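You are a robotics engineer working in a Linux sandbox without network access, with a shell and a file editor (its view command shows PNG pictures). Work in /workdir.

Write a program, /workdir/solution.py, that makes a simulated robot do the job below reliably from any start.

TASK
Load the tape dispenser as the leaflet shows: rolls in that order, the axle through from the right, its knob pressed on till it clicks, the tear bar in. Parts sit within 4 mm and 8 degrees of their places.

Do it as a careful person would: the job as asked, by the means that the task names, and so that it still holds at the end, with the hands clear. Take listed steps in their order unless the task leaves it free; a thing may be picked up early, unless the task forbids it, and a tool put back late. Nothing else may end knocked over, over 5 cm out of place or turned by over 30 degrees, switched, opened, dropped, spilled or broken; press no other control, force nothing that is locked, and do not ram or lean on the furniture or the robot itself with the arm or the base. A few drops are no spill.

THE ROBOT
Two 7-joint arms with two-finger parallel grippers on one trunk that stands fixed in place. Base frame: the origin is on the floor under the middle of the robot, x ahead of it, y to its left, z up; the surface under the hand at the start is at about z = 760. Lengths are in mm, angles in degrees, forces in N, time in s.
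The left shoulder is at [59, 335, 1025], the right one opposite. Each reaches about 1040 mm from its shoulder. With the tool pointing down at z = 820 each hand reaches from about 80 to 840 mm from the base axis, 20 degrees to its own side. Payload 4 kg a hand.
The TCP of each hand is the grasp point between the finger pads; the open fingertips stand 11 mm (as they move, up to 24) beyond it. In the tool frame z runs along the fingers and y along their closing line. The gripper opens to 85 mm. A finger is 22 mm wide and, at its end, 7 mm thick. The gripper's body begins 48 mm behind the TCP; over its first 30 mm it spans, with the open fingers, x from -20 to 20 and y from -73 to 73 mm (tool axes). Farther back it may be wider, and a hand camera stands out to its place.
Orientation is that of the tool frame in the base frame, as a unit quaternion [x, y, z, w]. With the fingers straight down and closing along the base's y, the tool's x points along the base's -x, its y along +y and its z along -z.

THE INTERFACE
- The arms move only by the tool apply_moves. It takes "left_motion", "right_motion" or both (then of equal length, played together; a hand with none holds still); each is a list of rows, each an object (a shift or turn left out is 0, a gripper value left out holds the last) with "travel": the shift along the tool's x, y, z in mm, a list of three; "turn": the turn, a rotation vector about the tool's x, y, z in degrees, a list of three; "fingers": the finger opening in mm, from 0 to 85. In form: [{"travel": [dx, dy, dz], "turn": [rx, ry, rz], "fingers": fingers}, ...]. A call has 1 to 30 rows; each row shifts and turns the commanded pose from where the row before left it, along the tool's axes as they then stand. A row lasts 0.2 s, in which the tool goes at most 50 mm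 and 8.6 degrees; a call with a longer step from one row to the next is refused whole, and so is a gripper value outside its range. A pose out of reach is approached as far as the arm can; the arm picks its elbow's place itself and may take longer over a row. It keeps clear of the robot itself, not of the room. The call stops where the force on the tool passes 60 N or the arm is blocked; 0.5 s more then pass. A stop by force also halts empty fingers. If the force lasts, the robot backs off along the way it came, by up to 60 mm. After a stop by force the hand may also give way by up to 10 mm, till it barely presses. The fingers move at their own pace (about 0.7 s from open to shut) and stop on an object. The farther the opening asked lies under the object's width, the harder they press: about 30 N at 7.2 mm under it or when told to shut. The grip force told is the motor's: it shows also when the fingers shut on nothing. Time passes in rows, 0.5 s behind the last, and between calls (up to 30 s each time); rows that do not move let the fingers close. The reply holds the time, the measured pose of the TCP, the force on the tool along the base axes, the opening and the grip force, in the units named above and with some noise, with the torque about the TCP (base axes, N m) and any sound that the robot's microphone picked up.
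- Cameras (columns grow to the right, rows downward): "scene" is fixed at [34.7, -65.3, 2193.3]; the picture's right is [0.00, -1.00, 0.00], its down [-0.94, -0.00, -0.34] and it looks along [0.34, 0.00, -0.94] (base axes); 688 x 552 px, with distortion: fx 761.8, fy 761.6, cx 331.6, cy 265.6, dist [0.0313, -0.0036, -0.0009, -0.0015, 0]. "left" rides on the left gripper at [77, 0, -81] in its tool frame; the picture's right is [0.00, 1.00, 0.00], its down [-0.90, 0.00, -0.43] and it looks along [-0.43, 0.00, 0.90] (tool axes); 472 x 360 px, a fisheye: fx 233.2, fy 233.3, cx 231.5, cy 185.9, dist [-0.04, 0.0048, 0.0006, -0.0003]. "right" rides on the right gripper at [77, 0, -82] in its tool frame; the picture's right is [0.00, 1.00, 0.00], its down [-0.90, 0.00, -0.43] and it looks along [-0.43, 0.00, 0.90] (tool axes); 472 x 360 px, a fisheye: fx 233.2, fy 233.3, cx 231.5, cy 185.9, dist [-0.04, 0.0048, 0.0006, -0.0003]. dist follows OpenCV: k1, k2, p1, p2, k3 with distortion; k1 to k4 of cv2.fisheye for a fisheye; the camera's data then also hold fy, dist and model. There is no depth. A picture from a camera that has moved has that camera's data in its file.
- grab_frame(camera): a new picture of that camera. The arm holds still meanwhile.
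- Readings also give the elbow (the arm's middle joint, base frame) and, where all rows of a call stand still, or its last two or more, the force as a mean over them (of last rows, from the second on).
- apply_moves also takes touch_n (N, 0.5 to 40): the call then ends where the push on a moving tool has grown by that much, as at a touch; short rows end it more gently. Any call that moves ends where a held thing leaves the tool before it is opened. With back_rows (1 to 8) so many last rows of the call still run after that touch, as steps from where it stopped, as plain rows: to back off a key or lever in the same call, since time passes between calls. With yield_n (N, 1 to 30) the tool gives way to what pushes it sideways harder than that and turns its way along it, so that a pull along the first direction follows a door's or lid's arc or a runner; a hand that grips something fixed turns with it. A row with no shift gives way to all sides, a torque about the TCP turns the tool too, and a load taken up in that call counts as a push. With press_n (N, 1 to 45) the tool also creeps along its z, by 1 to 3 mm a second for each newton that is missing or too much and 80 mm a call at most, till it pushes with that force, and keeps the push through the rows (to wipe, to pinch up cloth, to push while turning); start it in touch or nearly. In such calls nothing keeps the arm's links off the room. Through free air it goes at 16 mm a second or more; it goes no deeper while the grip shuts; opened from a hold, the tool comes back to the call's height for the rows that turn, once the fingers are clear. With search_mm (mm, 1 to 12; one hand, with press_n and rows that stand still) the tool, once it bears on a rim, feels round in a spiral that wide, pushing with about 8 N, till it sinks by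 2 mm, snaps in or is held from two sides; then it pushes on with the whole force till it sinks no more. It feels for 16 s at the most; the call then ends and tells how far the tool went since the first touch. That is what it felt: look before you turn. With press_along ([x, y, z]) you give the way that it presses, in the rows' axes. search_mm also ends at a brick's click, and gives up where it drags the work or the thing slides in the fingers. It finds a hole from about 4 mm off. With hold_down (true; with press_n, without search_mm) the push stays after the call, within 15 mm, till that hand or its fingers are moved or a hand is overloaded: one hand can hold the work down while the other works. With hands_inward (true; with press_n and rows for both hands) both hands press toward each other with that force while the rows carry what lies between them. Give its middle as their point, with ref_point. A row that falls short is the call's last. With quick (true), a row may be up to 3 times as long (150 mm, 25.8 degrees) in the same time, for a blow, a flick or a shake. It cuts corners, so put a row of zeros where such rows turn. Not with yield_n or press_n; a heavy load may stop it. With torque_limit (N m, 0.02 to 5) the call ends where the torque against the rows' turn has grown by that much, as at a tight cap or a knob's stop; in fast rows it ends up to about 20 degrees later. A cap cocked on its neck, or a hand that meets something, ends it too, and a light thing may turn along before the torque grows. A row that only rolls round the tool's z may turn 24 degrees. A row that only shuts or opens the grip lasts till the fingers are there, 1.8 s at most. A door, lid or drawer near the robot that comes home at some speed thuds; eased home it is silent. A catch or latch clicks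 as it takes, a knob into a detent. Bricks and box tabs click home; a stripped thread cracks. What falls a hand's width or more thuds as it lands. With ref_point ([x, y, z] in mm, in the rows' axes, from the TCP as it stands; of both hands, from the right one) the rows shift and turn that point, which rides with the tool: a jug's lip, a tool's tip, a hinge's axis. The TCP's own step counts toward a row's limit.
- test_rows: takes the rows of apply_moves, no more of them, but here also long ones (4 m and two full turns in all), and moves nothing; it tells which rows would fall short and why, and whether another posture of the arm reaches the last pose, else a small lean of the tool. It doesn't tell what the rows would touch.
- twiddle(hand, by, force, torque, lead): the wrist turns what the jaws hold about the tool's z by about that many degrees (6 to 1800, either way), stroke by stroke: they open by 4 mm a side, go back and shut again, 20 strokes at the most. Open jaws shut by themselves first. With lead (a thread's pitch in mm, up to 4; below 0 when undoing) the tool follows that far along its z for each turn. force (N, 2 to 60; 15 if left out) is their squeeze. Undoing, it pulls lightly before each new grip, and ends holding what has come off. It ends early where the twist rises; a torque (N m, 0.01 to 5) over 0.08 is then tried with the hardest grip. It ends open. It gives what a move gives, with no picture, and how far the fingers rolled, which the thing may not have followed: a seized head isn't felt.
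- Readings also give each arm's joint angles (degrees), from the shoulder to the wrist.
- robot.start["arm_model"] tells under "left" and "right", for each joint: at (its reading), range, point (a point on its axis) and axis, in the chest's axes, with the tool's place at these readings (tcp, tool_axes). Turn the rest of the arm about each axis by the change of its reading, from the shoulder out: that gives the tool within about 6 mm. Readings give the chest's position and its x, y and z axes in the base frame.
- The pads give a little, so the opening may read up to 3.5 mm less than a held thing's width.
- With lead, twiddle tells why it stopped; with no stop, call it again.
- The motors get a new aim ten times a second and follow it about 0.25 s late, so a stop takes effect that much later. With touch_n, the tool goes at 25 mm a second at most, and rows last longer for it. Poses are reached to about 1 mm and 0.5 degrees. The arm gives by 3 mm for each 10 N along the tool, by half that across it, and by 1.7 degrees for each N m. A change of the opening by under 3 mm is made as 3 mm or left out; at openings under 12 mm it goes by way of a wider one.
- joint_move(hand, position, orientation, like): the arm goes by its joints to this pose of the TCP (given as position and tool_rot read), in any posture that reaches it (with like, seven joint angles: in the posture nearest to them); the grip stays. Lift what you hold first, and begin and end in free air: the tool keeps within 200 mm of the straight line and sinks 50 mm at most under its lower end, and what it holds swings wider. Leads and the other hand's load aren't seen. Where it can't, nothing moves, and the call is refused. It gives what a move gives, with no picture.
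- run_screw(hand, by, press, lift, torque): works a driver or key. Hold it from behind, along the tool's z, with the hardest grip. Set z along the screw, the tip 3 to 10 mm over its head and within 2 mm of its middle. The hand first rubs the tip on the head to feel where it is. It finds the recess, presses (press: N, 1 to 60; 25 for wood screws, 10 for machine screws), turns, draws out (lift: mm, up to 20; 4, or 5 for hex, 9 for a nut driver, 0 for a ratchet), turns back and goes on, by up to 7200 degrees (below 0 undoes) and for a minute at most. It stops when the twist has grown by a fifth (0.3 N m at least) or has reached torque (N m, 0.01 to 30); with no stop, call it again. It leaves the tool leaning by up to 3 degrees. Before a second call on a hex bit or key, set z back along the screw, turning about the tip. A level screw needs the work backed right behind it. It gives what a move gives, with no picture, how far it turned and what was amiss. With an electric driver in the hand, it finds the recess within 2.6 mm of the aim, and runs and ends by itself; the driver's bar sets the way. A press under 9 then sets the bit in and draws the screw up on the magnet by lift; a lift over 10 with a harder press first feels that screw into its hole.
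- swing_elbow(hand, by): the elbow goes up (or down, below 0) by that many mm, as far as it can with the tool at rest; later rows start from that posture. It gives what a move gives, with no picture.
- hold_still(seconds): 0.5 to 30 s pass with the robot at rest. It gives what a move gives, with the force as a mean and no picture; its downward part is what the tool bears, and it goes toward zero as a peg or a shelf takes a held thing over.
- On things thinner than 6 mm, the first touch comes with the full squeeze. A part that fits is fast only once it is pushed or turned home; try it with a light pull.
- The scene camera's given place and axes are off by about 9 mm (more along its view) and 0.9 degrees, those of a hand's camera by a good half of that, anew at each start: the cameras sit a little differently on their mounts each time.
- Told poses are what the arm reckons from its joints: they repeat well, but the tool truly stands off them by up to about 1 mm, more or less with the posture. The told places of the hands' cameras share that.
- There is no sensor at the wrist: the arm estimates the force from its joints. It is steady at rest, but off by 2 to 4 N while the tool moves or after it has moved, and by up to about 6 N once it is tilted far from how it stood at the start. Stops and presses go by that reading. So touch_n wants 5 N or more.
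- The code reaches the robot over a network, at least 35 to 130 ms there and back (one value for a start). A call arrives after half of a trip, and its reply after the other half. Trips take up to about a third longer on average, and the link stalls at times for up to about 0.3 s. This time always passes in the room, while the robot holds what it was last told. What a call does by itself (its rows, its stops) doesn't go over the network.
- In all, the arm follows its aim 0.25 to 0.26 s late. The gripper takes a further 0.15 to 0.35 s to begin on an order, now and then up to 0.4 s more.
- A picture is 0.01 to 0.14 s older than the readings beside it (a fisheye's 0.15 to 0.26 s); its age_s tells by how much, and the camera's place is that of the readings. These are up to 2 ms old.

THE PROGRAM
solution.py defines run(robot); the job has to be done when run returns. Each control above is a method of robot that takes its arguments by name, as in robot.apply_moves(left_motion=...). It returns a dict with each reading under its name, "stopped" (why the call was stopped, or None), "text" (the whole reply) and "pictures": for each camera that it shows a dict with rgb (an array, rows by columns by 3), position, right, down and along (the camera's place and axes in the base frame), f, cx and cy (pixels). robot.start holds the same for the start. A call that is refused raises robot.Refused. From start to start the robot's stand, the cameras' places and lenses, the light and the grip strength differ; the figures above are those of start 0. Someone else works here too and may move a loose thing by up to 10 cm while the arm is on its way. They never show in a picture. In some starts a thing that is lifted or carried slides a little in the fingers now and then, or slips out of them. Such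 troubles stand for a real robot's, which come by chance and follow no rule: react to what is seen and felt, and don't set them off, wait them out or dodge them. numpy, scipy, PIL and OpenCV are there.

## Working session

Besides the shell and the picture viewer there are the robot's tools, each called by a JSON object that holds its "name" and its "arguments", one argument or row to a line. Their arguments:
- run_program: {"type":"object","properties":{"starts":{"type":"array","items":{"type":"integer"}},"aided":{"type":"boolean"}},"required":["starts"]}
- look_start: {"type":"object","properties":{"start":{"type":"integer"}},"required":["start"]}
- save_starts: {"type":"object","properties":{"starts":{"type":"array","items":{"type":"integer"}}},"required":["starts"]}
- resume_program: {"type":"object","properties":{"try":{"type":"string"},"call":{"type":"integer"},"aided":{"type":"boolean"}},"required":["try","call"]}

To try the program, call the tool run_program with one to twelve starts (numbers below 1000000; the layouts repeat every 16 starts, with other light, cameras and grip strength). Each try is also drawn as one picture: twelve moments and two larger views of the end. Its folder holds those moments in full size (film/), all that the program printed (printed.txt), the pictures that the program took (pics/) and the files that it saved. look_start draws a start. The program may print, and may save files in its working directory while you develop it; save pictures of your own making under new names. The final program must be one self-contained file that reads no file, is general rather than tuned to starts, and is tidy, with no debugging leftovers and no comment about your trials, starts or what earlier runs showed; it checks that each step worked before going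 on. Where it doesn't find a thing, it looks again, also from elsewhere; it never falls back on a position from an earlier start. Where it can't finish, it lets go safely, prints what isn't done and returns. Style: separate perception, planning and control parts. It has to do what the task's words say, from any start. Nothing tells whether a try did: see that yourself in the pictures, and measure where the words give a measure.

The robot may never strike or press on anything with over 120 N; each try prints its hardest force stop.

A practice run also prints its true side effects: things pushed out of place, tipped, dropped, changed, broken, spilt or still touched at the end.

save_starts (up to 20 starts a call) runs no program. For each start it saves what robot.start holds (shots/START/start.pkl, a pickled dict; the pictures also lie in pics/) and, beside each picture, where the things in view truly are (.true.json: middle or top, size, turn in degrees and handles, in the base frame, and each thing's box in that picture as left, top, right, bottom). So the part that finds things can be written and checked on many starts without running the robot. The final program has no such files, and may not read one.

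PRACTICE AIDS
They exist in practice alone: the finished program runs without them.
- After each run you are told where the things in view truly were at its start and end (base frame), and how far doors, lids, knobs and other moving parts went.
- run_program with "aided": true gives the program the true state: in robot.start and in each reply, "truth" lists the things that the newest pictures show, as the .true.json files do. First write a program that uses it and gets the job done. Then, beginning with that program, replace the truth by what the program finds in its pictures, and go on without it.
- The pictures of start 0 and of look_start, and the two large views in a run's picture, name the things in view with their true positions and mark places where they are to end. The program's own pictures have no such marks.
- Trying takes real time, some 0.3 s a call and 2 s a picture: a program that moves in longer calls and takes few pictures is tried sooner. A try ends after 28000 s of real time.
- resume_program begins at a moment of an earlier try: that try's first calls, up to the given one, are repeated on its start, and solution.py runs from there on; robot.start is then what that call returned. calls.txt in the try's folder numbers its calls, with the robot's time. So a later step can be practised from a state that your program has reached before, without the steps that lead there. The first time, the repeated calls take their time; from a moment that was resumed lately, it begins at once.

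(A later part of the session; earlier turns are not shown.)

```bash
cd /workdir; cat src/f_control.py
```

```text
# ----------------------------------------------------------------------------------------------
# Control: the arms
# ----------------------------------------------------------------------------------------------

class Setback(Exception):
    """A step has not worked."""


class Rig:
    """Both arms and the robot's latest readings."""

    def __init__(self, robot):
        self.robot, self.readings = robot, robot.start
        self.arms = {hand: Arm(self, hand) for hand in SIDES}

    def call(self, control, **arguments):
        try:
            reply = getattr(self.robot, control)(**arguments)
        except self.robot.Refused as refusal:
            raise Setback(f'{control} was refused: {refusal}') from None
        if 'left_position' in reply:
            self.readings = reply
        return reply

    def resume(self):
        """Plan on from where the tools are."""
        for arm in self.arms.values():
            arm.aim, arm.rows = arm.pose, []

    def move(self, **options):
        """Play the rows that the arms have queued; gives the reason if they were stopped."""
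        busy = [arm for arm in self.arms.values() if arm.rows]
        count = max((len(arm.rows) for arm in busy), default=0)
        motions = {f'{arm.hand}_motion': arm.rows + [STILL] * (count - len(arm.rows)) for arm in busy}
        for arm in busy:
            arm.rows = []
        for start in range(0, count, 30):
            chunk = {name: rows[start:start + 30] for name, rows in motions.items()}
            stopped = self.call('apply_moves', **chunk, **options)['stopped']
            if stopped:
                self.resume()
                return stopped
        return None

    def go(self):
        """Play the queued rows, which should meet nothing."""
        stopped = self.move()
        if stopped:
            raise Setback(stopped)

    def squeeze(self, force, rows):
        """Press the hands toward each other; true if something snapped home."""
        left, right = self.arms['left'], self.arms['right']
        middle = carry(inverse(right.pose), left.pose[:3, 3]) / 2
        reply = self.call('apply_moves', left_motion=[STILL] * rows, right_motion=[STILL] * rows,
                          press_n=force, hands_inward=True, ref_point=middle.tolist())
        self.resume()
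        return 'snap' in str(reply.get('heard'))


STILL = {'travel': [0, 0, 0]}


class Arm:
    """One arm with its gripper and camera.

    aim is the tool pose that its queued rows lead to; it last shut its fingers with grip, at gripped_at.
    """

    def __init__(self, rig, hand):
        self.rig, self.hand = rig, hand
        self.aim, self.rows = self.pose, []
        self.grip = self.gripped_at = None
        self.mount = camera_mount(rig.readings['pictures'][hand], self.pose)

    def reading(self, name):
        return self.rig.readings[f'{self.hand}_{name}']

    @property
    def pose(self):
        return pose_of(self.reading('position'), Rotation.from_quat(self.reading('tool_rot')).as_matrix())

    def shot(self, reply):
        return Shot(reply['pictures'][self.hand], self.mount, self.pose, self.reading('width'))

    def look(self):
        return self.shot(self.rig.call('grab_frame', camera=self.hand))

    def holds(self):
        return abs(self.reading('width') - self.grip.width) < 2.5

    def is_at(self, goal, slack=4.0):
        miss = step_between(self.pose, goal)
        return norm(miss[:3]) < slack and norm(miss[3:]) < slack / 2

    def to(self, goal, step=48.0):
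        """Queue a straight move."""
        for pose in straight_way(self.hand, self.aim, goal, step):
            row = step_between(self.aim, pose)
            row = np.r_[row[:3].round(1), row[3:].round(2)]
            self.rows.append({'travel': row[:3].tolist(), 'turn': row[3:].tolist()})
            self.aim = self.aim @ twist(row)
        return self

    def fingers(self, opening):
        """Queue a row that only moves the fingers."""
        self.rows.append({'fingers': opening})
        return self

    def go(self):
        self.rig.go()

    def land(self, goal):
        """Go straight to a goal in free air and rest there.

        The arm ignores the smallest changes of its aim, so the last row is made a sizeable one.
        """
        detour = shift(z=3) @ goal @ turn(1.5 * Z)
        self.to(detour).to(goal).rows.append(STILL)
        self.go()
        if self.is_at(goal):
            self.aim = self.pose

    def approach(self, goal, opening):
        """Go to a goal over the top of everything."""
        way = step_between(self.aim, goal)
        if norm(way[:2]) > 15 or norm(way[3:]) > 10:
            self.rise()
            if goal[2, 3] < CLEAR_HEIGHT - 1:
                self.to(raised(self.hand, goal, CLEAR_HEIGHT))
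        if opening is not None and abs(self.reading('width') - opening) > 2:
            if not self.rows:
                self.to(shift(z=3) @ goal)
            self.rows[0]['fingers'] = opening
        self.land(goal)

    def travel(self, goal, opening=None, slack=4.0):
        """The same; if the arm falls short by more than slack, once more from another posture."""
        self.approach(goal, opening)
        if not self.is_at(goal, slack):
            self.to(raised(self.hand, self.pose, CLEAR_HEIGHT + 90)).go()
            self.swing_to(raised(self.hand, straightened(self.hand, goal), CLEAR_HEIGHT + 70))
            self.approach(goal, opening)
        if not self.is_at(goal, slack):
            raise Setback(f'the {self.hand} arm does not reach')

    def rise(self):
        """Queue a move straight up to the clear height."""
        if self.aim[2, 3] < CLEAR_HEIGHT - 1:
            self.to(raised(self.hand, self.aim, CLEAR_HEIGHT), 35)
        return self

    def swing_to(self, goal):
        """Go to a high goal by the joints, into a posture that leaves room both ways."""
        self.rig.call('joint_move', hand=self.hand, position=goal[:3, 3].tolist(),
                      orientation=Rotation.from_matrix(goal[:3, :3]).as_quat().tolist(),
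                      like=mid_posture(self.hand, goal))
        self.aim = self.pose

    def feel(self, goal, force):
        """Go straight to a goal, but stop at a touch; gives how far short of it the tool is."""
        self.to(goal, 5)
        self.rig.move(touch_n=force)
        return norm(self.pose[:3, 3] - goal[:3, 3])

    def search_down(self, force, width):
        """Feel round for an opening under what is held, and press it in."""
        self.rows = [STILL] * 2
        self.rig.move(press_n=force, search_mm=width, press_along=(-self.pose[2, :3]).tolist())
        self.rig.resume()

    def wipe(self, offset, force):
        """Shift the tool while it presses on what is under it."""
        self.rows = [STILL] * 4
        self.to(shift(*offset) @ self.aim, 4).rows.append(STILL)
        self.rig.move(press_n=force)
        self.rig.resume()

    def shut(self, grip):
        self.fingers(grip.squeeze).go()
        self.grip, self.gripped_at = grip, self.pose

    def let_go(self, opening, distance):
        """Open the fingers, draw them back and rest there."""
        self.fingers(opening).to(self.aim @ shift(z=-distance), 28).rows.append(STILL)
        self.go()

    def park(self):
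        goal = parking_pose(self.hand, np.clip(coordinates(self.hand, self.aim)[6], 90, 270))
        if norm(goal[:3, 3] - self.aim[:3, 3]) > 5:
            self.rise().to(goal).go()
```

```bash
cd /workdir; cat src/g_job.py
```

```text
# ----------------------------------------------------------------------------------------------
# The job
# ----------------------------------------------------------------------------------------------

STANDOFF = 55.0
STATIONS = (330, 200, 70, -60, -190, -320)
FRONT_ROW, BACK_ROW = -25.0, 100.0
NUDGES = (0.0, 0.0, -1.0, 1.0, 0.0, -2.0, 2.0, 0.0, 0.0, 0.0)
ATTEMPTS = len(NUDGES)
PECKS = (0.0, -1.6, 1.6, -3.2, 3.2, 4.8)
STAND_SPREADS = ((5, 5, 0, 0, 0, 2.5), (16, 16, 0, 0, 0, 8))
SEATED_SPREADS = {'roll': (4, 3, 0, 0, 0, 3), 'axle': (0, 10, 0, 0, 0, 0), 'knob': (0, 5, 0, 0, 0, 0),
                  'tear bar': (2, 5, 0, 0, 0, 1)}
OFFERED_SPREADS = {'roll': ((0, 8, 6, 15, 0, 0), (0, 12, 12, 30, 0, 0)), 'tear bar': ((2, 6, 0, 0, 0, 4),)}


class Job:
    """The steps of the job. Each one checks its result, and can be tried again from where it failed."""

    def __init__(self, robot):
        self.rig, self.scene = Rig(robot), Scene()
        self.left, self.right = self.rig.arms['left'], self.rig.arms['right']
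        self.stand = self.scene.stand
        self.order, self.missing, self.failed_grasps, self.dropped = None, {}, [], False
        self.busy, self.attempt = self.left, 0
        self.stand_views = [functools.partial(self.view_stand, tilt) for tilt in (20, 5)]

    def steps(self):
        return [('finding the stand', self.find_stand),
                ('reading the order of the rolls', self.read_order),
                *((f'roll {slot + 1}', functools.partial(self.load_roll, slot)) for slot in range(SLOT_COUNT)),
                ('the check of the rolls', self.check_rolls),
                ('the axle', self.insert_axle),
                ('the knob', self.press_knob),
                ('the tear bar', self.insert_bar),
                ('the final check', self.inspect),
                ('the spare rolls', self.restore_spares)]

    def persist(self, name, step):
        """Try a step till it has worked. After a few setbacks, what is held is gripped anew."""
        self.failed_grasps.clear()
        for self.attempt in range(ATTEMPTS):
            try:
                if self.stand in self.missing:
                    self.recover(self.stand)
                if self.attempt in (3, 5, 8):
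                    self.put_back()
                step()
                return True
            except Setback as setback:
                print(f'{name}: {setback}')
                self.notice_losses()
        return False

    def run(self):
        steps = self.steps()
        while steps and self.persist(*steps[0]):
            steps.pop(0)
        self.missing.clear()
        self.persist('letting go', self.withdraw)
        print('Not done: ' + ', '.join(name for name, _ in steps) if steps else 'The dispenser is loaded.')

    # Looking

    def use(self, arm):
        """Make room for an arm."""
        self.partner(arm).park()
        self.busy = arm
        return arm

    def partner(self, arm):
        return self.rig.arms[OTHER[arm.hand]]

    def nearest_arm(self, target):
        """The nearer one of the arms whose hands are empty."""
        arms = [arm for arm in self.rig.arms.values() if not self.held_by(arm)]
        return self.use(min(arms, key=lambda arm: norm(target - shoulder(arm.hand))))

    def view(self, arm, target, distance, yaw, tilt=0):
        arm.travel(view_pose(arm.hand, arm.mount, target, distance, yaw, tilt), slack=25)
        return arm.look()

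    def view_board(self, station, ahead=FRONT_ROW):
        target = carry(self.scene.board.pose, (ahead, station, 0))
        return self.view(self.nearest_arm(target), target, 250 + 10 * NUDGES[self.attempt], 180, 20)

    def stations_from(self, place):
        """Places along the board: the one nearest to a place, then others ever farther from it."""
        start = np.clip(carry(inverse(self.scene.board.pose), place)[1], min(STATIONS), max(STATIONS))
        return sorted([start, *(y for y in STATIONS if abs(y - start) > 50)], key=lambda y: abs(y - start))

    def lose(self, part):
        """Note that a part has to be searched for, beginning where it last was."""
        self.missing[part] = carry(part.pose, part.middle)
        self.failed_grasps.clear()
        if part is not self.stand:
            part.put(None)

    def recover(self, part):
        """Look all along the board for a lost part. A doubtful find waits till no clear one has turned up."""
        doubtful = NOT_FOUND
        stations = self.stations_from(self.missing.get(part, self.stand.place))
        for ahead, station in itertools.product((FRONT_ROW, BACK_ROW), stations):
            shot = self.view_board(station, ahead)
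            self.review(shot, part)
            quality, pose = self.scene.seek_lost(part, shot)
            if quality < part.clearly:
                doubtful = max(doubtful, (quality, pose), key=first)
            elif self.examine(part, pose):
                break
        else:
            if doubtful[0] < part.enough or not self.examine(part, doubtful[1]):
                raise Setback(f'the {part.name} is not found')
        self.missing.pop(part, None)

    def review(self, shot, wanted=None):
        """What falls may knock other parts away: note those, and roughly where they now are."""
        for part in self.scene.absent(shot):
            self.lose(part)
        for part in self.missing:
            if part.pose is None and part is not wanted:
                quality, pose = self.scene.seek_lost(part, shot)
                part.put(pose if quality >= part.clearly else None)

    def examine(self, part, pose):
        """Look at a part that may have fallen from three sides, to tell just how it lies; false if it isn't there."""
        part.put(pose)
        if part is not self.stand:
            middle = carry(pose, part.middle)
            shots = [self.view(self.nearest_arm(middle), middle, 190 + 5 * self.attempt, yaw, tilt)
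                     for yaw, tilt in ((110, 0), (180, 30), (250, 0))]
            quality, pose = self.scene.fit_lost(part, shots, [pose], part.attitudes(pose))
            part.put(pose if quality >= part.enough else None)
        return part.pose is not None

    def check_stand(self, shot):
        """Refine the stand's pose; true if it has hardly changed."""
        before = self.stand.pose
        if not self.scene.follow(self.stand, shot, STAND_SPREADS):
            self.lose(self.stand)
            raise Setback('the stand is not where it was')
        return norm(step_between(before, self.stand.pose)) < 3

    def sits(self, part, seat, shot):
        """Whether the shot shows a part at its seat."""
        part.put(seat, self.stand)
        seen = self.scene.track(part, [shot], SEATED_SPREADS[part.name])
        return seen and np.all(np.abs(step_between(seat, part.local)) <= (4, 4, 3, 6, 6, 6))

    def astray(self, seats, *views):
        """Those of the parts that none of the views shows at their seats."""
        for view in views:
            if seats:
                shot = view()
                self.check_stand(shot)
                seats = {part: seat for part, seat in seats.items() if not self.sits(part, seat, shot)}
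        return list(seats)

    def confirm(self, part, seat):
        """See that a part that has been let go sits at its seat; if need be, from another side."""
        if self.astray({part: seat}, self.busy.look, *self.stand_views):
            raise Setback(f'the {part.name} is not seen in its place')

    def view_stand(self, tilt):
        middle = carry(self.stand.pose, (HOLE_X, 0, HOLE_Z))
        return self.view(self.busy, middle, 200, 180, tilt + 3 * self.attempt)

    # Handling

    def held_by(self, arm):
        return next((part for part in self.scene.parts() if part.carrier is arm), None)

    def notice_losses(self):
        """Give up the grip on whatever has left the fingers."""
        for arm in self.rig.arms.values():
            part = self.held_by(arm)
            if part and not arm.holds():
                self.lose(part)
                self.dropped = True

    def aim_at(self, arm, part, grip, approach, spread):
        """Bring the open fingers over a part, and see just where it is; gives the shot, if it is there."""
        for _ in range(3):
            before = part.pose
            arm.travel(before @ approach @ shift(z=-STANDOFF), grip.opening)
            shot = arm.look()
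            if part.carrier is self.stand:
                self.check_stand(shot)
            if not self.scene.track(part, [shot], spread):
                return None
            if norm(step_between(before, part.pose)) < 6:
                break
        return shot

    def grasp(self, arm, part, grip, approach):
        tool = part.pose @ approach
        endwise = abs(approach[1, 2]) > 0.5
        arm.to(tool @ shift(z=15 - STANDOFF)).go()
        if arm.feel(tool, 8) < (12 if endwise else 2.5):
            arm.shut(grip)
            if arm.holds():
                return
        arm.let_go(grip.opening, STANDOFF)
        raise Setback(f'the fingers have missed the {part.name}')

    def pick(self, part, places):
        """Find a part, and lift it with the hand that best gets it to the places."""
        scene = self.scene
        lost = part.pose is None or part in self.missing
        if lost:
            self.recover(part)
        if part.home is None:
            part.home = pose_of((*part.place[:2], scene.board.place[2] + part.height), scene.board.pose[:3, :3])
        choice = choose_grasp(part, places, scene.obstacles(part), self.busy.hand, self.failed_grasps)
        if not choice:
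            if lost:
                self.drag(part)
            self.lose(part)
            raise Setback(f'there is no room to grip the {part.name}')
        self.failed_grasps.append(choice)
        hand, grip, hold, approach = choice
        arm = self.use(self.rig.arms[hand])
        level = part.pose[2, 2] > 0.98
        spread = (8, 8, 0, 0, 0, 2 + 200 / part.footprint[1]) if level else 4
        shot = self.aim_at(arm, part, grip, approach, spread)
        if not shot:
            self.lose(part)
            raise Setback(f'the {part.name} is not where it was')
        if part is scene.knob and scene.knob_is_reversed(shot):
            part.pose = part.pose @ turn(180 * Z)
            self.failed_grasps.clear()
            raise Setback('the knob lies the other way round')
        if level and scene.at_home(part):
            part.home = pose_of((*part.place[:2], part.home[2, 3]), part.home[:3, :3])
        self.grasp(arm, part, grip, approach)
        self.failed_grasps.clear()
        part.put(hold, arm)
        arm.rise()

    def drag(self, part):
        """Draw a part to where there is more room, with the shut fingertips on its top."""
        arm, obstacles = self.nearest_arm(part.place), self.scene.obstacles(part)
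        offset = choose_drag(part, [obstacle for obstacle in obstacles if obstacle is not self.scene.table])
        tool = pressing_pose(arm.hand, part, obstacles)
        arm.travel(shift(z=15) @ tool, 0)
        if arm.feel(shift(z=-3) @ tool, 5) < 8:
            arm.wipe(offset, 7)
        arm.rise().go()

    def fetch(self, part, *seats):
        """Have a part in a hand that can bring it to its seats on the stand; gives that arm."""
        places = [self.stand.pose @ seat for seat in seats]
        for _ in range(3):
            if part.carrier not in self.rig.arms.values():
                self.pick(part, places)
            arm = self.use(part.carrier)
            way = route(arm.hand, part, arm.grip, part.local, places)[1]
            if way == 'carry':
                return arm
            if way == 'hand over':
                self.hand_over(part)
            else:
                self.put_back()
        raise Setback(f'the {part.name} is not held the right way')

    def hand_over(self, part):
        """Pass a part that was lying down to the other hand, which takes it with its usual grip."""
        giver, taker, grip = part.carrier, self.partner(part.carrier), GRIPS[part.name][0]
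        meeting, hold = meeting_pose(taker.hand, grip, self.scene.board.pose), hold_pose(grip, 0)
        giver.travel(offering_pose(giver.hand, grip, meeting, part.local))
        self.scene.follow(part, self.look_at_held(part), OFFERED_SPREADS[part.name])
        giver.land(offering_pose(giver.hand, grip, meeting, part.local))
        tool = meeting @ inverse(hold)
        taker.travel(tool @ shift(z=-70), grip.opening)
        taker.to(tool, 15).shut(grip)
        if taker.reading('width') < grip.squeeze + 2:
            taker.let_go(grip.opening, 70)
            raise Setback(f'the other hand has missed the {part.name}')
        part.put(hold, taker)
        giver.let_go(giver.grip.opening, 70)

    def tool_at(self, part, seat):
        """The tool pose that has a held part at a place on the stand."""
        return tool_for(part.carrier.hand, part.carrier.grip, self.stand.pose @ seat, part.local)

    def look_at_held(self, part, *spreads):
        """See how a part lies in the fingers, if spreads are given; gives the shot."""
        shot = part.carrier.look()
        if not part.carrier.holds():
            raise Setback(f'the {part.name} has slipped out')
        if spreads and not self.scene.follow(part, shot, spreads):
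            raise Setback(f'the {part.name} is not seen in the fingers')
        return shot

    def hover(self, part, seat, *spreads):
        """Hold a part at a place by the stand; see how it lies in the fingers, and just where the stand is."""
        for _ in range(3):
            part.carrier.travel(self.tool_at(part, seat))
            if self.check_stand(self.look_at_held(part, *spreads)):
                return

    def release(self, part, seat):
        """Let a part go at its seat."""
        arm = part.carrier
        part.put(seat, self.stand)
        arm.let_go(arm.grip.release, STANDOFF)

    def put_back(self):
        """Put whatever is held down as it rested at first; if the grip doesn't allow that, as it was picked up."""
        for arm in self.rig.arms.values():
            part = self.held_by(arm)
            if part:
                pose = resting_place(arm.hand, part, arm.grip, self.scene.board.pose, self.scene.parts(part))
                tool = tool_for(arm.hand, arm.grip, pose, part.local)
                if tilt_of(tool) > MAX_TILT + 10:
                    tool, pose = arm.gripped_at, arm.gripped_at @ part.local
                self.use(arm).travel(shift(z=35) @ tool, slack=15)
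                arm.feel(tool, 6)
                part.put(pose)
                arm.let_go(arm.grip.release, STANDOFF)

    def withdraw(self):
        self.put_back()
        for arm in self.rig.arms.values():
            arm.park()

    # The steps

    def find_stand(self):
        """Bring the arms into good postures, and find the board and the stand from high up."""
        shots = []
        for arm in self.rig.arms.values():
            earlier = [] if self.attempt else [arm.shot(self.rig.robot.start)]
            ahead, aside = 470 + 50 * NUDGES[self.attempt], 250 - 15 * self.attempt
            arm.swing_to(shift(ahead, aside * SIDES[arm.hand], SURFACE + 270) @ turn(-25 * Y) @ turn(180 * Z) @ DOWN)
            arm.fingers(85).go()
            shots.append(arm.look())
            calibrate_on_pads(arm.mount, earlier + shots[-1:])
        if not self.scene.find_board(shots):
            raise Setback('the board is not found')
        yaws = range(-40, 41, 10)
        quality, self.stand.pose = self.scene.seek(self.stand, shots, yaws, 0.3)
        if quality < self.stand.clearly:
            quality, self.stand.pose = self.scene.seek(self.stand, [self.view_board(0)], yaws)
        if quality < 0.8 * self.stand.enough:
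            raise Setback('the stand is not found')
        self.calibrate()

    def calibrate(self):
        """Look at the stand from both ends with each hand, to learn just how the cameras sit."""
        heights = []
        for arm in (self.right, self.left):
            self.use(arm)
            middle = carry(self.stand.pose, self.stand.middle)
            shots = [self.view(arm, middle, 190 + 10 * self.attempt, yaw) for yaw in (270, 90)]
            if not self.scene.calibrate(arm.mount, shots):
                raise Setback('the stand is not where it seemed to be')
            heights.append(self.stand.place[2])
        self.scene.level(np.mean(heights))

    def read_order(self):
        scene = self.scene
        scene.find_parts([self.view_board(station) for station in STATIONS])
        if len(scene.rolls) < SLOT_COUNT:
            raise Setback('too few rolls are found')
        for station in self.stations_from(np.mean([roll.place for roll in scene.rolls], axis=0)):
            target = carry(scene.board.pose, (BOARD_SIZE[0] / 2 + 45, station, 45))
            self.order = scene.read_leaflet(self.view(self.nearest_arm(target), target, 200, 180, 45))
            if self.order:
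                return
        raise Setback("the leaflet's rolls are not all found")

    def load_roll(self, slot):
        roll, seat = self.order[slot], ROLL_SEATS[slot]
        arm = self.fetch(roll, seat)
        self.hover(roll, shift(z=STANDOFF) @ seat, (0, 6, 6, 10, 0, 0), (0, 12, 12, 25, 0, 12))
        tool = self.tool_at(roll, shift(y=0.5 * NUDGES[self.attempt]) @ seat)
        arm.to(shift(z=18) @ tool, 20).go()
        if arm.feel(tool, 8) > 2.5:
            raise Setback('the roll does not go into its slot')
        self.release(roll, seat)
        self.confirm(roll, seat)

    def check_rolls(self):
        """Before the axle shuts them in, see that each roll still is in its slot."""
        for slot, roll in enumerate(self.order):
            if roll.carrier is not self.stand:
                self.load_roll(slot)
        for roll in self.astray(dict(zip(self.order, ROLL_SEATS)), *self.stand_views):
            self.load_roll(self.order.index(roll))

    def insert_axle(self):
        axle = self.scene.axle
        if axle.carrier is self.stand:
            self.use(self.right)
            self.hold_head()
            self.right.let_go(HEAD_GRIP.release, STANDOFF)
        else:
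            self.thread_axle()
        self.confirm(axle, AXLE_SEAT)

    def thread_axle(self):
        """Push the axle through, while the left fingers keep the stand from sliding away."""
        axle, left = self.scene.axle, self.left
        start = shift(y=-SHAFT_LENGTH - PEG_LENGTH - 8) @ AXLE_SEAT
        right = self.fetch(axle, start, AXLE_SEAT)
        self.hover(axle, shift(0, -45, 50) @ AXLE_SEAT, (0, 6, 0, 6, 0, 1.5), (0, 10, 6, 15, 0, 1.5))
        right.travel(self.tool_at(axle, start))
        self.sight_axle()

        stop = tool_for('left', STOP_GRIP, self.stand.pose @ KNOB_SEAT, hold_pose(STOP_GRIP, 0))
        left.travel(shift(y=8) @ stop, STOP_GRIP.opening)
        left.to(stop, 4).go()
        spin = spin_for('right', AXLE_GRIP, self.stand.pose @ AXLE_SEAT, axle.local)[0]
        way = [self.stand.pose @ shift(z=1.5 * NUDGES[self.attempt]) @ seat @ spin @ inverse(axle.local)
               for seat in (start, AXLE_SEAT @ shift(y=3))]
        right.land(way[0])
        short = right.feel(way[1], 10)
        if short > 6:
            right.to(way[0], 15).go()
        left.to(shift(y=10) @ left.aim, 5).rise().go()
        if short > 6:
            raise Setback('the axle does not go through')
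        self.release(axle, AXLE_SEAT)

    def sight_axle(self):
        """The right camera can't see the axle's tip: the left one tells its height, against the stand."""
        axle = self.scene.axle
        shot = self.view(self.left, carry(self.stand.pose, (HOLE_X, -STAND_END, HOLE_Z)), 170, 180, 55)
        shot.mount = Thing('camera', [], shot.mount.pose)
        fit({shot.mount: (1.5, 1.5, 1.5, 0, 0, 0)}, [(self.stand, shot)], self.scene.parts(), search=False)
        poses = [axle.pose @ turn(pitch * X) for pitch in (0, -4, 4, -8, 8)]
        quality, pose = self.scene.best_fit(axle, [shot], poses, (0, 0, 0, 3, 0, 0))
        if quality >= 0.3:
            axle.pose = pose

    def hold_head(self):
        """Grip the axle's head with the right hand and push it home; gives its pose in that hand."""
        axle, hold = self.scene.axle, hold_pose(HEAD_GRIP, 0)
        approach = spin_for('right', HEAD_GRIP, axle.pose, hold)[0] @ inverse(hold)
        if not self.aim_at(self.right, axle, HEAD_GRIP, approach, (0, 12, 0, 0, 0, 0)):
            raise Setback("the axle's head is not seen")
        self.grasp(self.right, axle, HEAD_GRIP, approach)
        lack = AXLE_SEAT[1, 3] - axle.local[1, 3]
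        if lack > 1.5:
            self.right.to(shift(*lack * self.stand.pose[:3, 1]) @ self.right.aim, 4).go()
        axle.put(AXLE_SEAT, self.stand)
        return hold

    def press_knob(self):
        knob = self.scene.knob
        if knob.carrier is not self.stand:
            left = self.fetch(knob, KNOB_SEAT)
            left.travel(self.tool_at(knob, shift(0, 40, 45) @ KNOB_SEAT))
            self.look_at_held(knob, (0, 6, 0, 0, 0, 0), (0, 10, 10, 15, 0, 0))
            head = self.hold_head()
            try:
                self.hover(knob, shift(0, -20, 55) @ KNOB_SEAT)
                self.find_peg(head)
                clicked = any(self.rig.squeeze(force, 5) for force in (20, 26, 32, 38, 44))
                self.rig.squeeze(1, 10)
                if not clicked:
                    left.to(shift(y=PEG_LENGTH + 8) @ left.aim, 5).go()
                    raise Setback('the knob does not click')
                self.release(knob, KNOB_SEAT)
            finally:
                self.right.let_go(HEAD_GRIP.release, STANDOFF)
        self.confirm(knob, KNOB_SEAT)

    def find_peg(self, head):
        """Slip the knob on to the peg. If it bears on the peg's end instead, the hands stay farther apart."""
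        knob, left = self.scene.knob, self.left
        for height in PECKS:
            seat = shift(z=height) @ KNOB_SEAT
            before = self.tool_at(knob, shift(y=PEG_LENGTH + 6) @ seat)
            left.travel(before)
            left.to(self.tool_at(knob, seat), 3).rows.append(STILL)
            left.go()
            if norm(knob.place - (self.right.pose @ head)[:3, 3]) < HEAD_TO_KNOB + 6.5:
                return
            left.to(before, 6).go()
        raise Setback('the knob does not go on to the peg')

    def insert_bar(self):
        bar = self.scene.bar
        above = shift(z=GROOVE_DEPTH + 6) @ BAR_SEAT
        arm = self.fetch(bar, BAR_SEAT)
        for _ in range(3):
            self.hover(bar, above, (1.5, 6, 0, 0, 0, 1))
            miss = step_between(self.stand.pose @ above, bar.pose)
            if abs(miss[0]) + np.radians(abs(miss[5])) * BAR_LENGTH / 2 < 0.4:
                break
        tool = self.tool_at(bar, shift(z=-1) @ BAR_SEAT)
        if arm.feel(tool, 7) > GROOVE_DEPTH - 4:
            arm.search_down(8, 4)
        elif not arm.is_at(tool):
            arm.feel(tool, 12)
        if arm.pose[2, 3] > tool[2, 3] + 8:
            raise Setback('the tear bar does not go into its grooves')
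        self.release(bar, BAR_SEAT)
        self.confirm(bar, BAR_SEAT)

    def inspect(self):
        scene = self.scene
        seats = {**dict(zip(self.order, ROLL_SEATS)), scene.axle: AXLE_SEAT, scene.knob: KNOB_SEAT, scene.bar: BAR_SEAT}
        astray = self.astray(seats, *self.stand_views)
        if astray:
            raise Setback('not seen in place: ' + ', '.join(part.name for part in astray))

    def restore_spares(self):
        """If something has fallen, see that the spare rolls still stand in their places."""
        for roll in [roll for roll in self.scene.rolls if self.dropped and roll not in self.order]:
            for _ in range(3):
                if not roll.carrier and roll not in self.missing:
                    self.review(self.view(self.nearest_arm(roll.place), roll.place, 230, 180, 20), roll)
                if roll in self.missing:
                    self.recover(roll)
                if self.scene.at_home(roll):
                    break
                self.fetch(roll, inverse(self.stand.pose) @ roll.home)
                self.put_back()
            else:
                raise Setback('a spare roll does not stay in its place')


def run(robot):
    Job(robot).run()
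```

```bash
cd /workdir; cat src/d_finding.py
```

```text
# ----------------------------------------------------------------------------------------------
# Perception: finding the parts and reading the leaflet
# ----------------------------------------------------------------------------------------------

ROLL_FOOTPRINT = (ROLL_DIAMETER - 4, ROLL_WIDTH + 6)
NOT_FOUND = (0.0, None)


def grid(xs, ys, z=0.0):
    xs, ys = np.meshgrid(xs, ys, indexing='ij')
    return np.stack([xs, ys, np.full(xs.shape, z)], axis=-1)


def blobs(shots, levels, masks, plane, extent, size, yaws, count):
    """Poses in a plane at which a rectangle of that size stands out in the level images, best first."""
    pitch = float(np.clip(min(size) / 8, 2, 6))
    inner = np.maximum(np.round(np.divide(size, 2 * pitch) - 0.5).astype(int), 0)
    margin, found = 3, []
    for yaw in yaws:
        frame = plane @ turn(yaw * Z)
        half = np.abs(turn(yaw * Z)[:2, :2].T) @ extent + np.divide(size, 2) + (margin + 1) * pitch
        points = grid(*(np.arange(-h, h, pitch) for h in half))
        total = weight = 0
        for shot, level, mask in zip(shots, levels, masks):
            pixels = shot.project(carry(frame, points))
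            seen = sample(mask, pixels)
            total, weight = total + seen * sample(level, pixels), weight + seen
        seen = np.minimum(weight, 1)
        level = total / (weight + 1e-6) * seen

        def mean(reach, offset=(0, 0)):
            window = (2 * int(reach[1]) + 1, 2 * int(reach[0]) + 1)
            share, value = (np.roll(cv2.blur(image, window), offset, (0, 1)) for image in (seen, level))
            return value / (share + 1e-3), share

        inside, visible = mean(inner)
        steps = []
        for reach, offset in (((1, inner[1]), (inner[0] + margin, 0)), ((inner[0], 1), (0, inner[1] + margin))):
            for sign in (-1, 1):
                outside, share = mean(reach, np.multiply(offset, sign))
                steps.append((inside - outside) * np.minimum(2 * share, 1))
        score = (np.minimum(*steps[:2]) + np.mean(steps, axis=0)) * np.clip(2.5 * visible - 1, 0, 1)
        score[np.any(np.abs(carry(turn(yaw * Z), points)[..., :2]) > extent, axis=-1)] = 0
        peaks = np.argwhere((score > 0.15) & (score >= cv2.dilate(score, np.ones((7, 7)))))
        found += [(score[i, j], frame @ shift(*points[i, j])) for i, j in peaks]
    poses = []
    for _, pose in sorted(found, key=first, reverse=True):
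        if len(poses) < count and all(norm(pose[:3, 3] - other[:3, 3]) > 20 for other in poses):
            poses.append(pose)
    return poses


def chroma(colours):
    """Log colours without their brightness."""
    return colours - np.mean(colours, axis=-1, keepdims=True)


def tape_colour(colours):
    """The colour of patterned tape: that of its part least like white."""
    whiteness = colours.min(1) - 2 * norm(chroma(colours + BOARD_COLOUR), axis=1)
    return np.median(colours[whiteness <= np.percentile(whiteness, 40)], axis=0)


def tape_tint(colour):
    """The tint for a colour that is relative to its backdrop. Pale tape is told from shadows by its hue alone."""
    direction = chroma(colour) + 0.25 * min(colour @ colour, 1) ** 2 * colour.mean()
    return tuple(4 * direction / (direction @ direction) ** 0.75)


def colour_gap(one, other):
    """How unlike two colours are; hue counts most, as print and shade change the rest."""
    def features(colours):
        hue = chroma(colours + BOARD_COLOUR)
        strength = norm(hue, axis=-1, keepdims=True)
        return np.concatenate([hue / np.hypot(strength, 0.25), 0.3 * strength, 0.25 * colours.max(-1)[..., None]], -1)
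    return norm(features(one) - features(other), axis=-1)


def match(gaps):
    """The best column for each row, the widest gap among them, and by how much any other choice is worse."""
    rows, columns = linear_sum_assignment(gaps)
    rivals = []
    for pair in zip(rows, columns):
        without = gaps.copy()
        without[pair] = 10
        rivals.append(without[linear_sum_assignment(without)].sum())
    return columns, gaps[rows, columns].max(), min(rivals) - gaps[rows, columns].sum()


def calibrate_on_pads(mount, shots):
    """Find a camera's mount roughly, from where it sees its own gripper's pads."""
    views, told, results = [(shot.gripper, shot) for shot in shots], mount.pose, []
    for depth in (0, -12, 12, -24, 24):
        mount.pose = told @ shift(z=depth)
        fit({mount: (10, 10, 8, 0, 0, 1)}, views)
        results.append((np.mean([support(*view) for view in views]), mount.pose))
    mount.pose = max(results, key=first)[1]


class Part(Thing):
    """A thing that can be searched for.

    From above it covers its footprint, whose middle lies at middle in its own frame. At rest its
    origin is at height above the board. An outline with less support than enough is not believed.
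    Its home is where it was first seen to rest.
    """
    tumbles = False

    def __init__(self, name, shape, footprint, enough, height=0.0, middle=(0, 0, 0)):
        super().__init__(name, shape)
        self.footprint, self.enough, self.height, self.middle = footprint, enough, height, np.array(middle, float)
        self.home = None

    @property
    def clearly(self):
        """So much support leaves no doubt."""
        return self.enough + 0.15

    def ends(self, pose):
        return carry(pose, self.middle + np.outer((-0.5, 0.5), self.footprint[1] * Y))

    def fit(self, shots, spread, others):
        fit({self: spread}, [(self, shot) for shot in shots], others)

    def support(self, shot, others):
        return support(self, shot, others)

    def attitudes(self, pose):
        """Poses from which to fit the part if it has come to lie about there."""
        return [pose, pose @ shift(*self.middle) @ turn(180 * Z) @ shift(*-self.middle)]

    def leeway(self, size):
        """The spread for a lost part that may be so far off."""
        return size, size, 0, 0, 0, size / 2


class Stand(Part):
    """Its slots look alike, so a wide fit has to be tried a slot to either side as well."""

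    def fit(self, shots, spread, others):
        super().fit(shots, spread, others)
        if spread[1] > SLOT_PITCH / 3:
            fits = []
            for self.pose in [self.pose @ shift(y=slots * SLOT_PITCH) for slots in (0, -1, 1)]:
                super().fit(shots, np.minimum(spread, 4), others)
                fits.append((sum(self.support(shot, others) for shot in shots), self.pose))
            self.pose = max(fits, key=first)[1]


class Axle(Part):
    """It may lie in its cradle, on the board or on the table."""
    tumbles = True

    def attitudes(self, pose):
        return [shift(z=rise) @ way for way in super().attitudes(pose) for rise in (0, -BOARD_THICKNESS)]

    def leeway(self, size):
        return size, 1.5 * size, size / 2, size / 4, 0, size / 2


class Round(Part):
    """A short round part, which may fall any way up. Its colour is relative to the board's."""
    tumbles = True

    def __init__(self, name, shape, footprint, enough, diameter, colour):
        super().__init__(name, shape, footprint, enough, diameter / 2)
        self.colour = colour

    def attitudes(self, pose):
        angles = [(0, 90), *itertools.product(range(0, 180, 30), [0]), *itertools.product(range(0, 360, 60), [55])]
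        return [pose] + [upright(pose[:3, 3], yaw) @ turn(pitch * X) for yaw, pitch in angles]

    def leeway(self, size):
        return size, size, size, 2 * size, 0, 2 * size


class Bar(Part):
    """The tear bar. While it stands only its top shows, as its sides mirror their surroundings.

    From afar the ends of that are then told by where its long edges stop.
    """

    @property
    def tumbles(self):
        return self.local is not None and abs(self.local[2, 0]) > 0.35

    @property
    def shape(self):
        return self.whole if self.tumbles else self.top

    @shape.setter
    def shape(self, whole):
        self.whole, self.top = whole, bar_top(BAR_LENGTH)

    def edges(self, shot, others):
        """For points on the lines of its top's edges: how far along they are, and how well they are confirmed."""
        outline = Outline(Thing('line', bar_top(2 * BAR_LENGTH), self.pose), shot, others)
        return carry(inverse(self.pose), outline.points)[:, 1], outline.confirmed()

    def fit(self, shots, spread, others):
        if not (self.tumbles or self.carrier):
            super().fit(shots, (spread[0], 0, *spread[2:]), others)
            along, confirmed = np.hstack([self.edges(shot, others) for shot in shots])
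            offsets = np.arange(-4 * spread[1], 4 * spread[1], 0.5)
            scores = (np.abs(along - offsets[:, None]) < BAR_LENGTH / 2) @ (confirmed - 0.4) - 0.01 * np.abs(offsets)
            self.pose, spread = self.pose @ shift(y=offsets[scores.argmax()]), np.minimum(spread, 4)
        super().fit(shots, spread, others)

    def support(self, shot, others):
        if self.tumbles:
            return super().support(shot, others)
        along, confirmed = self.edges(shot, others)
        inside, beyond = np.abs(along) < BAR_LENGTH / 2, np.abs(np.abs(along) - BAR_LENGTH / 2 - 15) < 12
        return confirmed[inside].sum() / max(inside.sum(), 50) - confirmed[beyond].sum() / max(2 * beyond.sum(), 1)

    def attitudes(self, pose):
        return [pose]

    def leeway(self, size):
        return size / 2, size, size, 0.5 * size, 2 * size * self.tumbles, size / 4


LYING_BAR = Part('tear bar', bar_shape(), (BAR_HEIGHT, BAR_LENGTH), 0.5, BAR_THICKNESS / 2)

# A tear bar that falls on the stand is more or less in the grooves, or lies across the walls.
BAR_RESTS = [shift(z=5) @ BAR_SEAT, shift(GROOVE_X, 0, GROOVE_TOP + 3) @ turn(85 * Y),
             shift(-20, 0, GROOVE_TOP + 6) @ turn(70 * Y)]


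def new_roll(colour):
    return Round('roll', roll_shape(tape_tint(colour), tape_tint(-colour)), ROLL_FOOTPRINT, 0.45, ROLL_DIAMETER, colour)


class Scene:
    """What is known of the board and the parts."""

    def __init__(self):
        self.board = Part('board', [plate(BOARD_SIZE, 0, PALE_WOOD)], BOARD_SIZE, 0.3)
        self.stand = Stand('stand', stand_shape(), (85, 2 * STAND_END), 0.4, middle=(0, 0, 20))
        self.axle = Axle('axle', axle_shape(), (19, HEAD_LENGTH + SHAFT_LENGTH), 0.45, CRADLE_HEIGHT,
                         middle=(0, SHAFT_LENGTH / 2, 0))
        self.knob = Round('knob', knob_shape(), (KNOB_DIAMETER, KNOB_LENGTH + 4), 0.52, KNOB_DIAMETER, KNOB_COLOUR)
        self.bar = Bar('tear bar', bar_shape(), (6, BAR_LENGTH), 0.5, BAR_HEIGHT / 2, middle=(0, 0, BAR_HEIGHT / 2))
        self.table, self.leaflet = Thing('table', table_shape()), Thing('leaflet', leaflet_shape())
        self.rack = Thing('rack', rack_shape())
        self.table.put(np.eye(4), self.board)
        self.rolls = []

    def parts(self, *but):
        """The parts whose poses are known."""
        every = [self.stand, self.axle, self.knob, self.bar, *self.rolls]
        return [part for part in every if part.pose is not None and part not in but]

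    def obstacles(self, part):
        """What the fingers have to keep clear of when they take a part."""
        self.rack.pose = self.bar.home
        return [thing for thing in (*self.parts(part), self.table, self.leaflet, self.rack) if thing.pose is not None]

    def board_colour(self, shot):
        """The board's log colour in a shot; other colours are taken relative to it."""
        across, along = np.divide(BOARD_SIZE, 2) - 8
        points = carry(self.board.pose, grid(np.arange(-across, across, 8), np.arange(-along, along, 8)))
        colours = shot.colours(points, self.parts())
        if len(colours) < 10:
            colours = shot.log.reshape(-1, 3)
        return np.median(colours[colours.sum(1) >= np.median(colours.sum(1))], axis=0)

    def colour_at(self, pose, shot):
        """The colour of the tape of a roll at that pose; None if it is hidden."""
        angles, ys = np.meshgrid(np.radians(np.arange(0, 360, 6)), np.linspace(-5, 5, 5))
        radial = np.stack([np.cos(angles), 0 * ys, np.sin(angles)], axis=-1).reshape(-1, 3)
        axial = np.where(ys.reshape(-1, 1) > 0, Y, -Y)
        points = carry(pose, np.vstack([radial * ROLL_DIAMETER / 2 + ys.reshape(-1, 1) * Y,
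                                        radial * (ROLL_DIAMETER / 2 - 3) + axial * ROLL_WIDTH / 2]))
        outward = np.vstack([radial, axial]) @ pose[:3, :3].T
        lit = (np.sum(unit(shot.camera[:3, 3] - points) * outward, axis=1) > 0.25) & (outward[:, 2] > 0.6)
        colours = shot.colours(points[lit]) if lit.any() else []
        return tape_colour(colours - self.board_colour(shot)) if len(colours) > 10 else None

    def looks_like(self, part, shot):
        """Whether a loose axle is of even wood all along, and a roll that is not held has its own colour."""
        if part is self.axle and not part.carrier:
            colours = shot.colours(carry(part.pose, grid((-5, 5), np.arange(-6, SHAFT_LENGTH, 4))))
            gaps = colour_gap(colours - self.board_colour(shot), AXLE_COLOUR)
            return len(gaps) > 10 and np.percentile(gaps, 75) < 0.25
        if part not in self.rolls or part.carrier not in (None, self.stand):
            return True
        colour = self.colour_at(part.pose, shot)
        if colour is None:
            return False
        gaps = {roll: colour_gap(colour, roll.colour) for roll in self.rolls}
        return gaps[part] < min(0.28, min(gaps.values()) + 0.05)

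    def knob_is_reversed(self, shot):
        """Whether the shot shows the bore in the end that was taken to be closed, or none in the open one."""
        facing = unit(shot.camera[:3, 3] - self.knob.place) @ self.knob.pose[:3, 1]
        face = self.knob.pose @ shift(y=np.sign(facing) * KNOB_LENGTH / 2)
        circle = np.array([carry(turn(angle * Y), X) for angle in range(0, 360, 20)])
        middle, rim = (shot.colours(carry(face, radius * circle)) for radius in (2, 9))
        if abs(facing) < 0.2 or min(len(middle), len(rim)) < 9:
            return False
        return (np.median(middle, axis=0).mean() < np.median(rim, axis=0).mean() - 0.2) == (facing > 0)

    def at_home(self, part):
        """Whether a part rests much as it did at first."""
        miss = carry(inverse(part.home), part.place)
        return (not part.carrier and norm(miss) < 30 and abs(miss[2]) < 5
                and abs(part.pose[:3, 1] @ part.home[:3, 1]) > 0.95)

    def beside_board(self, points):
        return np.any(2 * np.abs(carry(inverse(self.board.pose), points)[..., :2]) > BOARD_SIZE)

    def clearance(self, part, pose):
        """How high a part at that pose is above the board, or above the table if it is beside the board."""
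        points = carry(pose, part.shape[0].points)
        return points[:, 2].min() - self.board.place[2] + BOARD_THICKNESS * self.beside_board(points)

    def backdrop(self, part, shot):
        """The colour that a part is seen against, relative to the board's."""
        over_stand = np.all(2 * np.abs(carry(inverse(self.stand.pose), part.place)[:2]) < self.stand.footprint)
        if over_stand and part.carrier in (None, self.stand):
            return STAND_ON_BOARD
        if part.carrier is None and self.beside_board(part.place):
            around = shot.colours(part.place + grid(*[np.linspace(-50, 50, 12)] * 2))
            if len(around):
                return np.median(around, axis=0) - self.board_colour(shot)
        return 0

    def has_room(self, part):
        """Whether a loose part is neither sunk into the board nor in another part's place."""
        return (part.carrier is not None or not part.tumbles or self.clearance(part, part.pose) > -6
                and all(norm(part.place - other.place) > 14 for other in self.parts(part)))

    def best_fit(self, part, shots, poses, spread, pool=np.mean):
        """Fit a part from each of the poses; gives the best support, pooled over the shots, and its pose.

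        spread is a twist, or a size for the part's leeway.
        """
        before, best, others = part.local, NOT_FOUND, self.parts(part)
        for part.pose in poses:
            if part in self.rolls:
                part.shape[0].tint = tape_tint(part.colour - self.backdrop(part, shots[0]))
            part.fit(shots, part.leeway(spread) if np.isscalar(spread) else spread, others)
            quality = pool([part.support(shot, others) for shot in shots])
            if quality > best[0] and self.has_room(part) and self.looks_like(part, shots[0]):
                best = quality, part.pose
        part.local = before
        return best

    def track(self, part, shots, spread, poses=None, pool=np.mean):
        """Fit a part near where it was, or near the poses; if that fails, its pose stays as it was."""
        quality, pose = self.best_fit(part, shots, [part.pose] if poses is None else poses, spread, pool)
        if quality >= part.enough:
            part.pose = pose
        return quality >= part.enough

    def follow(self, part, shot, spreads):
        """The same with the first of the spreads that does about as well as any."""
        quality, pose = NOT_FOUND
        for spread in spreads:
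            if quality < 0.7:
                better, elsewhere = self.best_fit(part, [shot], [part.pose], spread)
                if better > quality + 0.06:
                    quality, pose = better, elsewhere
        if quality >= part.enough:
            part.pose = pose
        return quality >= part.enough

    def absent(self, shot):
        """The loose parts that the shot should show where they were, but does not."""
        def in_view(part):
            points = carry(part.pose, part.shape[0].points)
            return shot.overlooks(part.ends(part.pose), 0.75) and len(shot.colours(points)) > 0.9 * len(points)

        return [part for part in self.parts(self.stand) if not part.carrier and in_view(part)
                and self.best_fit(part, [shot], [part.pose], 3)[0] < 0.7 * part.enough]

    def spots_by_shape(self, part, shots, yaws, margin, steepness=0.6):
        """Poses on the board, or up to margin beside it, at which the shots show a part's footprint whole."""
        tint = np.float32(part.shape[0].tint)
        levels = [np.clip((shot.log - self.board_colour(shot)) @ tint, -1, 3) for shot in shots]
        masks = [shot.uncovered(other for other in self.parts(part) if other.carrier is not part) for shot in shots]
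        middles = blobs(shots, levels, masks, self.board.pose @ shift(z=part.height + part.middle[2]),
                        np.divide(BOARD_SIZE, 2) + margin, part.footprint, yaws, 7)
        poses = [middle @ shift(*-part.middle) for middle in middles]
        return [pose for pose in poses if any(shot.overlooks(part.ends(pose), steepness) for shot in shots)]

    def spots_by_colour(self, part, shot):
        """The same for patches of a part's colour on or around the board; large ones near the board come first."""
        half, plane = np.divide(BOARD_SIZE, 2), self.board.pose @ shift(z=part.height)
        points = grid(*(np.arange(-reach, reach, 2) for reach in half + 200))
        pixels = shot.project(carry(plane, points))
        alike = colour_gap(sample(shot.log, pixels) - self.board_colour(shot), part.colour) < 0.22
        alike = np.uint8(alike & (sample(shot.uncovered(), pixels) > 0.5))
        stats = cv2.connectedComponentsWithStats(cv2.morphologyEx(alike, cv2.MORPH_CLOSE, np.ones((3, 3))))[2][1:]
        found = []
        for left, top, width, height, area in stats:
            middle = points[top + height // 2, left + width // 2]
            place = carry(plane, middle[None])
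            printed = self.leaflet.shape[0].depth(carry(inverse(self.leaflet.pose), place)) > 15
            if 30 < area < 1500 and not printed and shot.overlooks(place, 0.6):
                found.append((area / (1 + np.maximum(np.abs(middle[:2]) - half, 0).max() / 40), shift(*place[0])))
        return [spot for _, spot in sorted(found, key=first, reverse=True)[:6]]

    def grounded(self, part, pose, shot):
        """A pose moved along the line of sight till the part lies on another part, the board or the table."""
        ray = unit(pose[:3, 3] - shot.camera[:3, 3])
        ahead = max(ahead[0] for *_, ahead in shot.surfaces(pose[None, :3, 3], self.parts(part)))
        bearer = max(pose[2, 3] - ahead * ray[2] - self.board.place[2], 0)
        return shift(*-ray / ray[2] * (self.clearance(part, pose) - bearer)) @ pose

    def seek(self, part, shots, yaws, steepness=0.6):
        """Search the shots for a part that rests on the board, turned by one of the yaws, like best_fit."""
        width, length = part.footprint
        return self.best_fit(part, shots, self.spots_by_shape(part, shots, yaws, width / 2 - 17, steepness),
                             (10, 8 + length / 15, 0, 0, 0, 2 + 300 / length), max)

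    def seek_lost(self, part, shot):
        """The same for a part that may be turned anyhow or, if it tumbles, lie beside the board or on something."""
        yaws = range(0, 180, 4)
        if isinstance(part, Round):
            spots = self.spots_by_colour(part, shot)
        else:
            spots = self.spots_by_shape(part, [shot], yaws, 20 + 130 * part.tumbles)
        if part is self.bar:
            spots += [spot @ turn(90 * Y) for spot in self.spots_by_shape(LYING_BAR, [shot], yaws, -14)]
        poses = [pose for spot in spots for pose in part.attitudes(spot)]
        if part is self.bar:
            likely = [pose for pose in self.stand.pose @ BAR_RESTS if shot.overlooks(part.ends(pose), 0.6)]
        else:
            likely = [self.grounded(part, pose, shot) for pose in poses if part.tumbles]
        return self.fit_lost(part, [shot], likely, poses)

    def fit_lost(self, part, shots, likely, rough):
        """Like best_fit: closely from the likely poses, and with wide leeway from the rough ones."""
        return max(self.best_fit(part, shots, likely, 6), self.best_fit(part, shots, rough, 12), key=first)

    def find_board(self, shots):
        levels = [shot.log @ np.float32(PALE_WOOD) for shot in shots]
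        poses = blobs(shots, levels, [shot.uncovered() for shot in shots], shift(600, 0, SURFACE + BOARD_THICKNESS),
                      (300, 400), BOARD_SIZE, range(-15, 16, 3), 3)
        return self.track(self.board, shots, (15, 25, 0, 0, 0, 3), poses, max)

    def calibrate(self, mount, shots):
        """Refine a camera's mount and the stand's pose together; true if the shots bear them out."""
        views = [(self.stand, shot) for shot in shots]
        for spread in ((10, 10, 8, 0, 0, 5), (3, 10, 0, 0, 0, 1), (1, 1, 0, 0, 0, 1)):
            self.stand.fit(shots, spread, ())
            fit({mount: (3, 3, 3, 1, 1, 1), self.stand: (5, 5, 5, 0, 0, 3)},
                views + [(shot.gripper, shot) for shot in shots], search=False)
        return min(support(*view) for view in views[-2:]) >= self.stand.enough

    def level(self, height):
        """Set the height of the board's top."""
        for thing in (self.board, self.stand):
            thing.pose = upright((*thing.place[:2], height), heading(thing.pose))

    def possible_rolls(self, shot):
        """What may be rolls, of whatever colour, on the board right under the camera; each with its support.

        A faint outline will do if, unlike a shadow, it has a vivid colour.
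        """
        board = self.board_colour(shot)
        level = 4 * norm(chroma(shot.log - board), axis=2) + 2 * np.maximum((board - shot.log).min(2) - 0.4, 0)
        plane, inner = self.board.pose @ shift(z=ROLL_DIAMETER / 2), np.divide(BOARD_SIZE, 2) - 15
        for spot in blobs([shot], [np.minimum(level, 2)], [shot.uncovered(self.parts())], plane, inner,
                          ROLL_FOOTPRINT, [0], 14):
            if abs(unit(shot.camera[:3, 3] - spot[:3, 3]) @ plane[:3, 1]) < 0.4:
                quality, roll = self.roll_near(spot, shot)
                if (roll and np.all(np.abs(carry(inverse(plane), roll.place)[:2]) < inner)
                        and (quality > 0.7 or norm(chroma(roll.colour)) > 0.22)):
                    yield quality, roll

    def roll_near(self, pose, shot):
        """Fit a roll of the colour that is seen there; gives its support and the roll."""
        for spread in ((8, 10, 0, 0, 0, 12), (3, 3, 0, 0, 0, 5)):
            colour = self.colour_at(pose, shot)
            if colour is None:
                return NOT_FOUND
            roll = new_roll(colour)
            quality, pose = self.best_fit(roll, [shot], [pose], spread)
            if quality < 0.28:
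                return NOT_FOUND
        roll.put(pose)
        return quality, roll

    def find_parts(self, shots):
        """Find the loose parts in shots from along the board; the rolls last, as any colour may be theirs."""
        self.rolls.clear()
        for part in (self.bar, self.axle, self.knob):
            quality, pose = max((self.seek(part, [shot], range(-12, 13, 4)) for shot in shots), key=first)
            part.put(pose if quality >= part.enough else None)
        for _, roll in sorted((find for shot in shots for find in self.possible_rolls(shot)), key=first, reverse=True):
            if all(overlap(roll, part) < -8 for part in self.parts()):
                self.rolls.append(roll)
        for part in self.parts(self.stand):
            part.home = part.pose

    def read_leaflet(self, shot):
        """The rolls, from left to right, as the leaflet's picture from above shows them; None if in doubt."""
        footprint = np.multiply(self.stand.footprint, PRINT_SCALE)
        panel = Part('panel', [plate(footprint, 0, PRINT)], footprint, 0.6)
        slope = self.board.pose @ shift(BOARD_SIZE[0] / 2 + LEAFLET_GAP, 0, -BOARD_THICKNESS)
        slope = slope @ turn(-LEAFLET_SLOPE * Y)
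        poses = blobs([shot], [shot.log @ np.float32(PRINT)], [shot.uncovered()], slope @ shift(x=130), (130, 600),
                      footprint, [0], 4)
        if not self.track(panel, [shot], (8, 8, 12, 0, 4, 3), poses):
            return None
        self.leaflet.pose = slope @ shift(y=carry(inverse(slope), panel.place)[1])
        margins = grid(footprint[0] / 2 * np.array([-1.3, -1.2, 1.2, 1.3]), np.arange(-50, 50, 2))
        spots = [PRINT_SCALE * grid(HOLE_X + np.arange(-17, 18, 2), y + np.arange(-4, 5)) for y in SLOT_YS]
        paper, *patches = (shot.colours(carry(panel.pose, points)) for points in (margins, *spots))
        if min(map(len, (paper, *patches))) < 50:
            return None
        colours = [tape_colour(patch - np.median(paper, axis=0) + PAPER_ON_BOARD) for patch in patches]
        chosen, worst, margin = match(np.array([[colour_gap(colour, roll.colour) for roll in self.rolls]
                                                for colour in colours]))
        return [self.rolls[index] for index in chosen] if worst < 0.4 and margin > 0.06 else None
```

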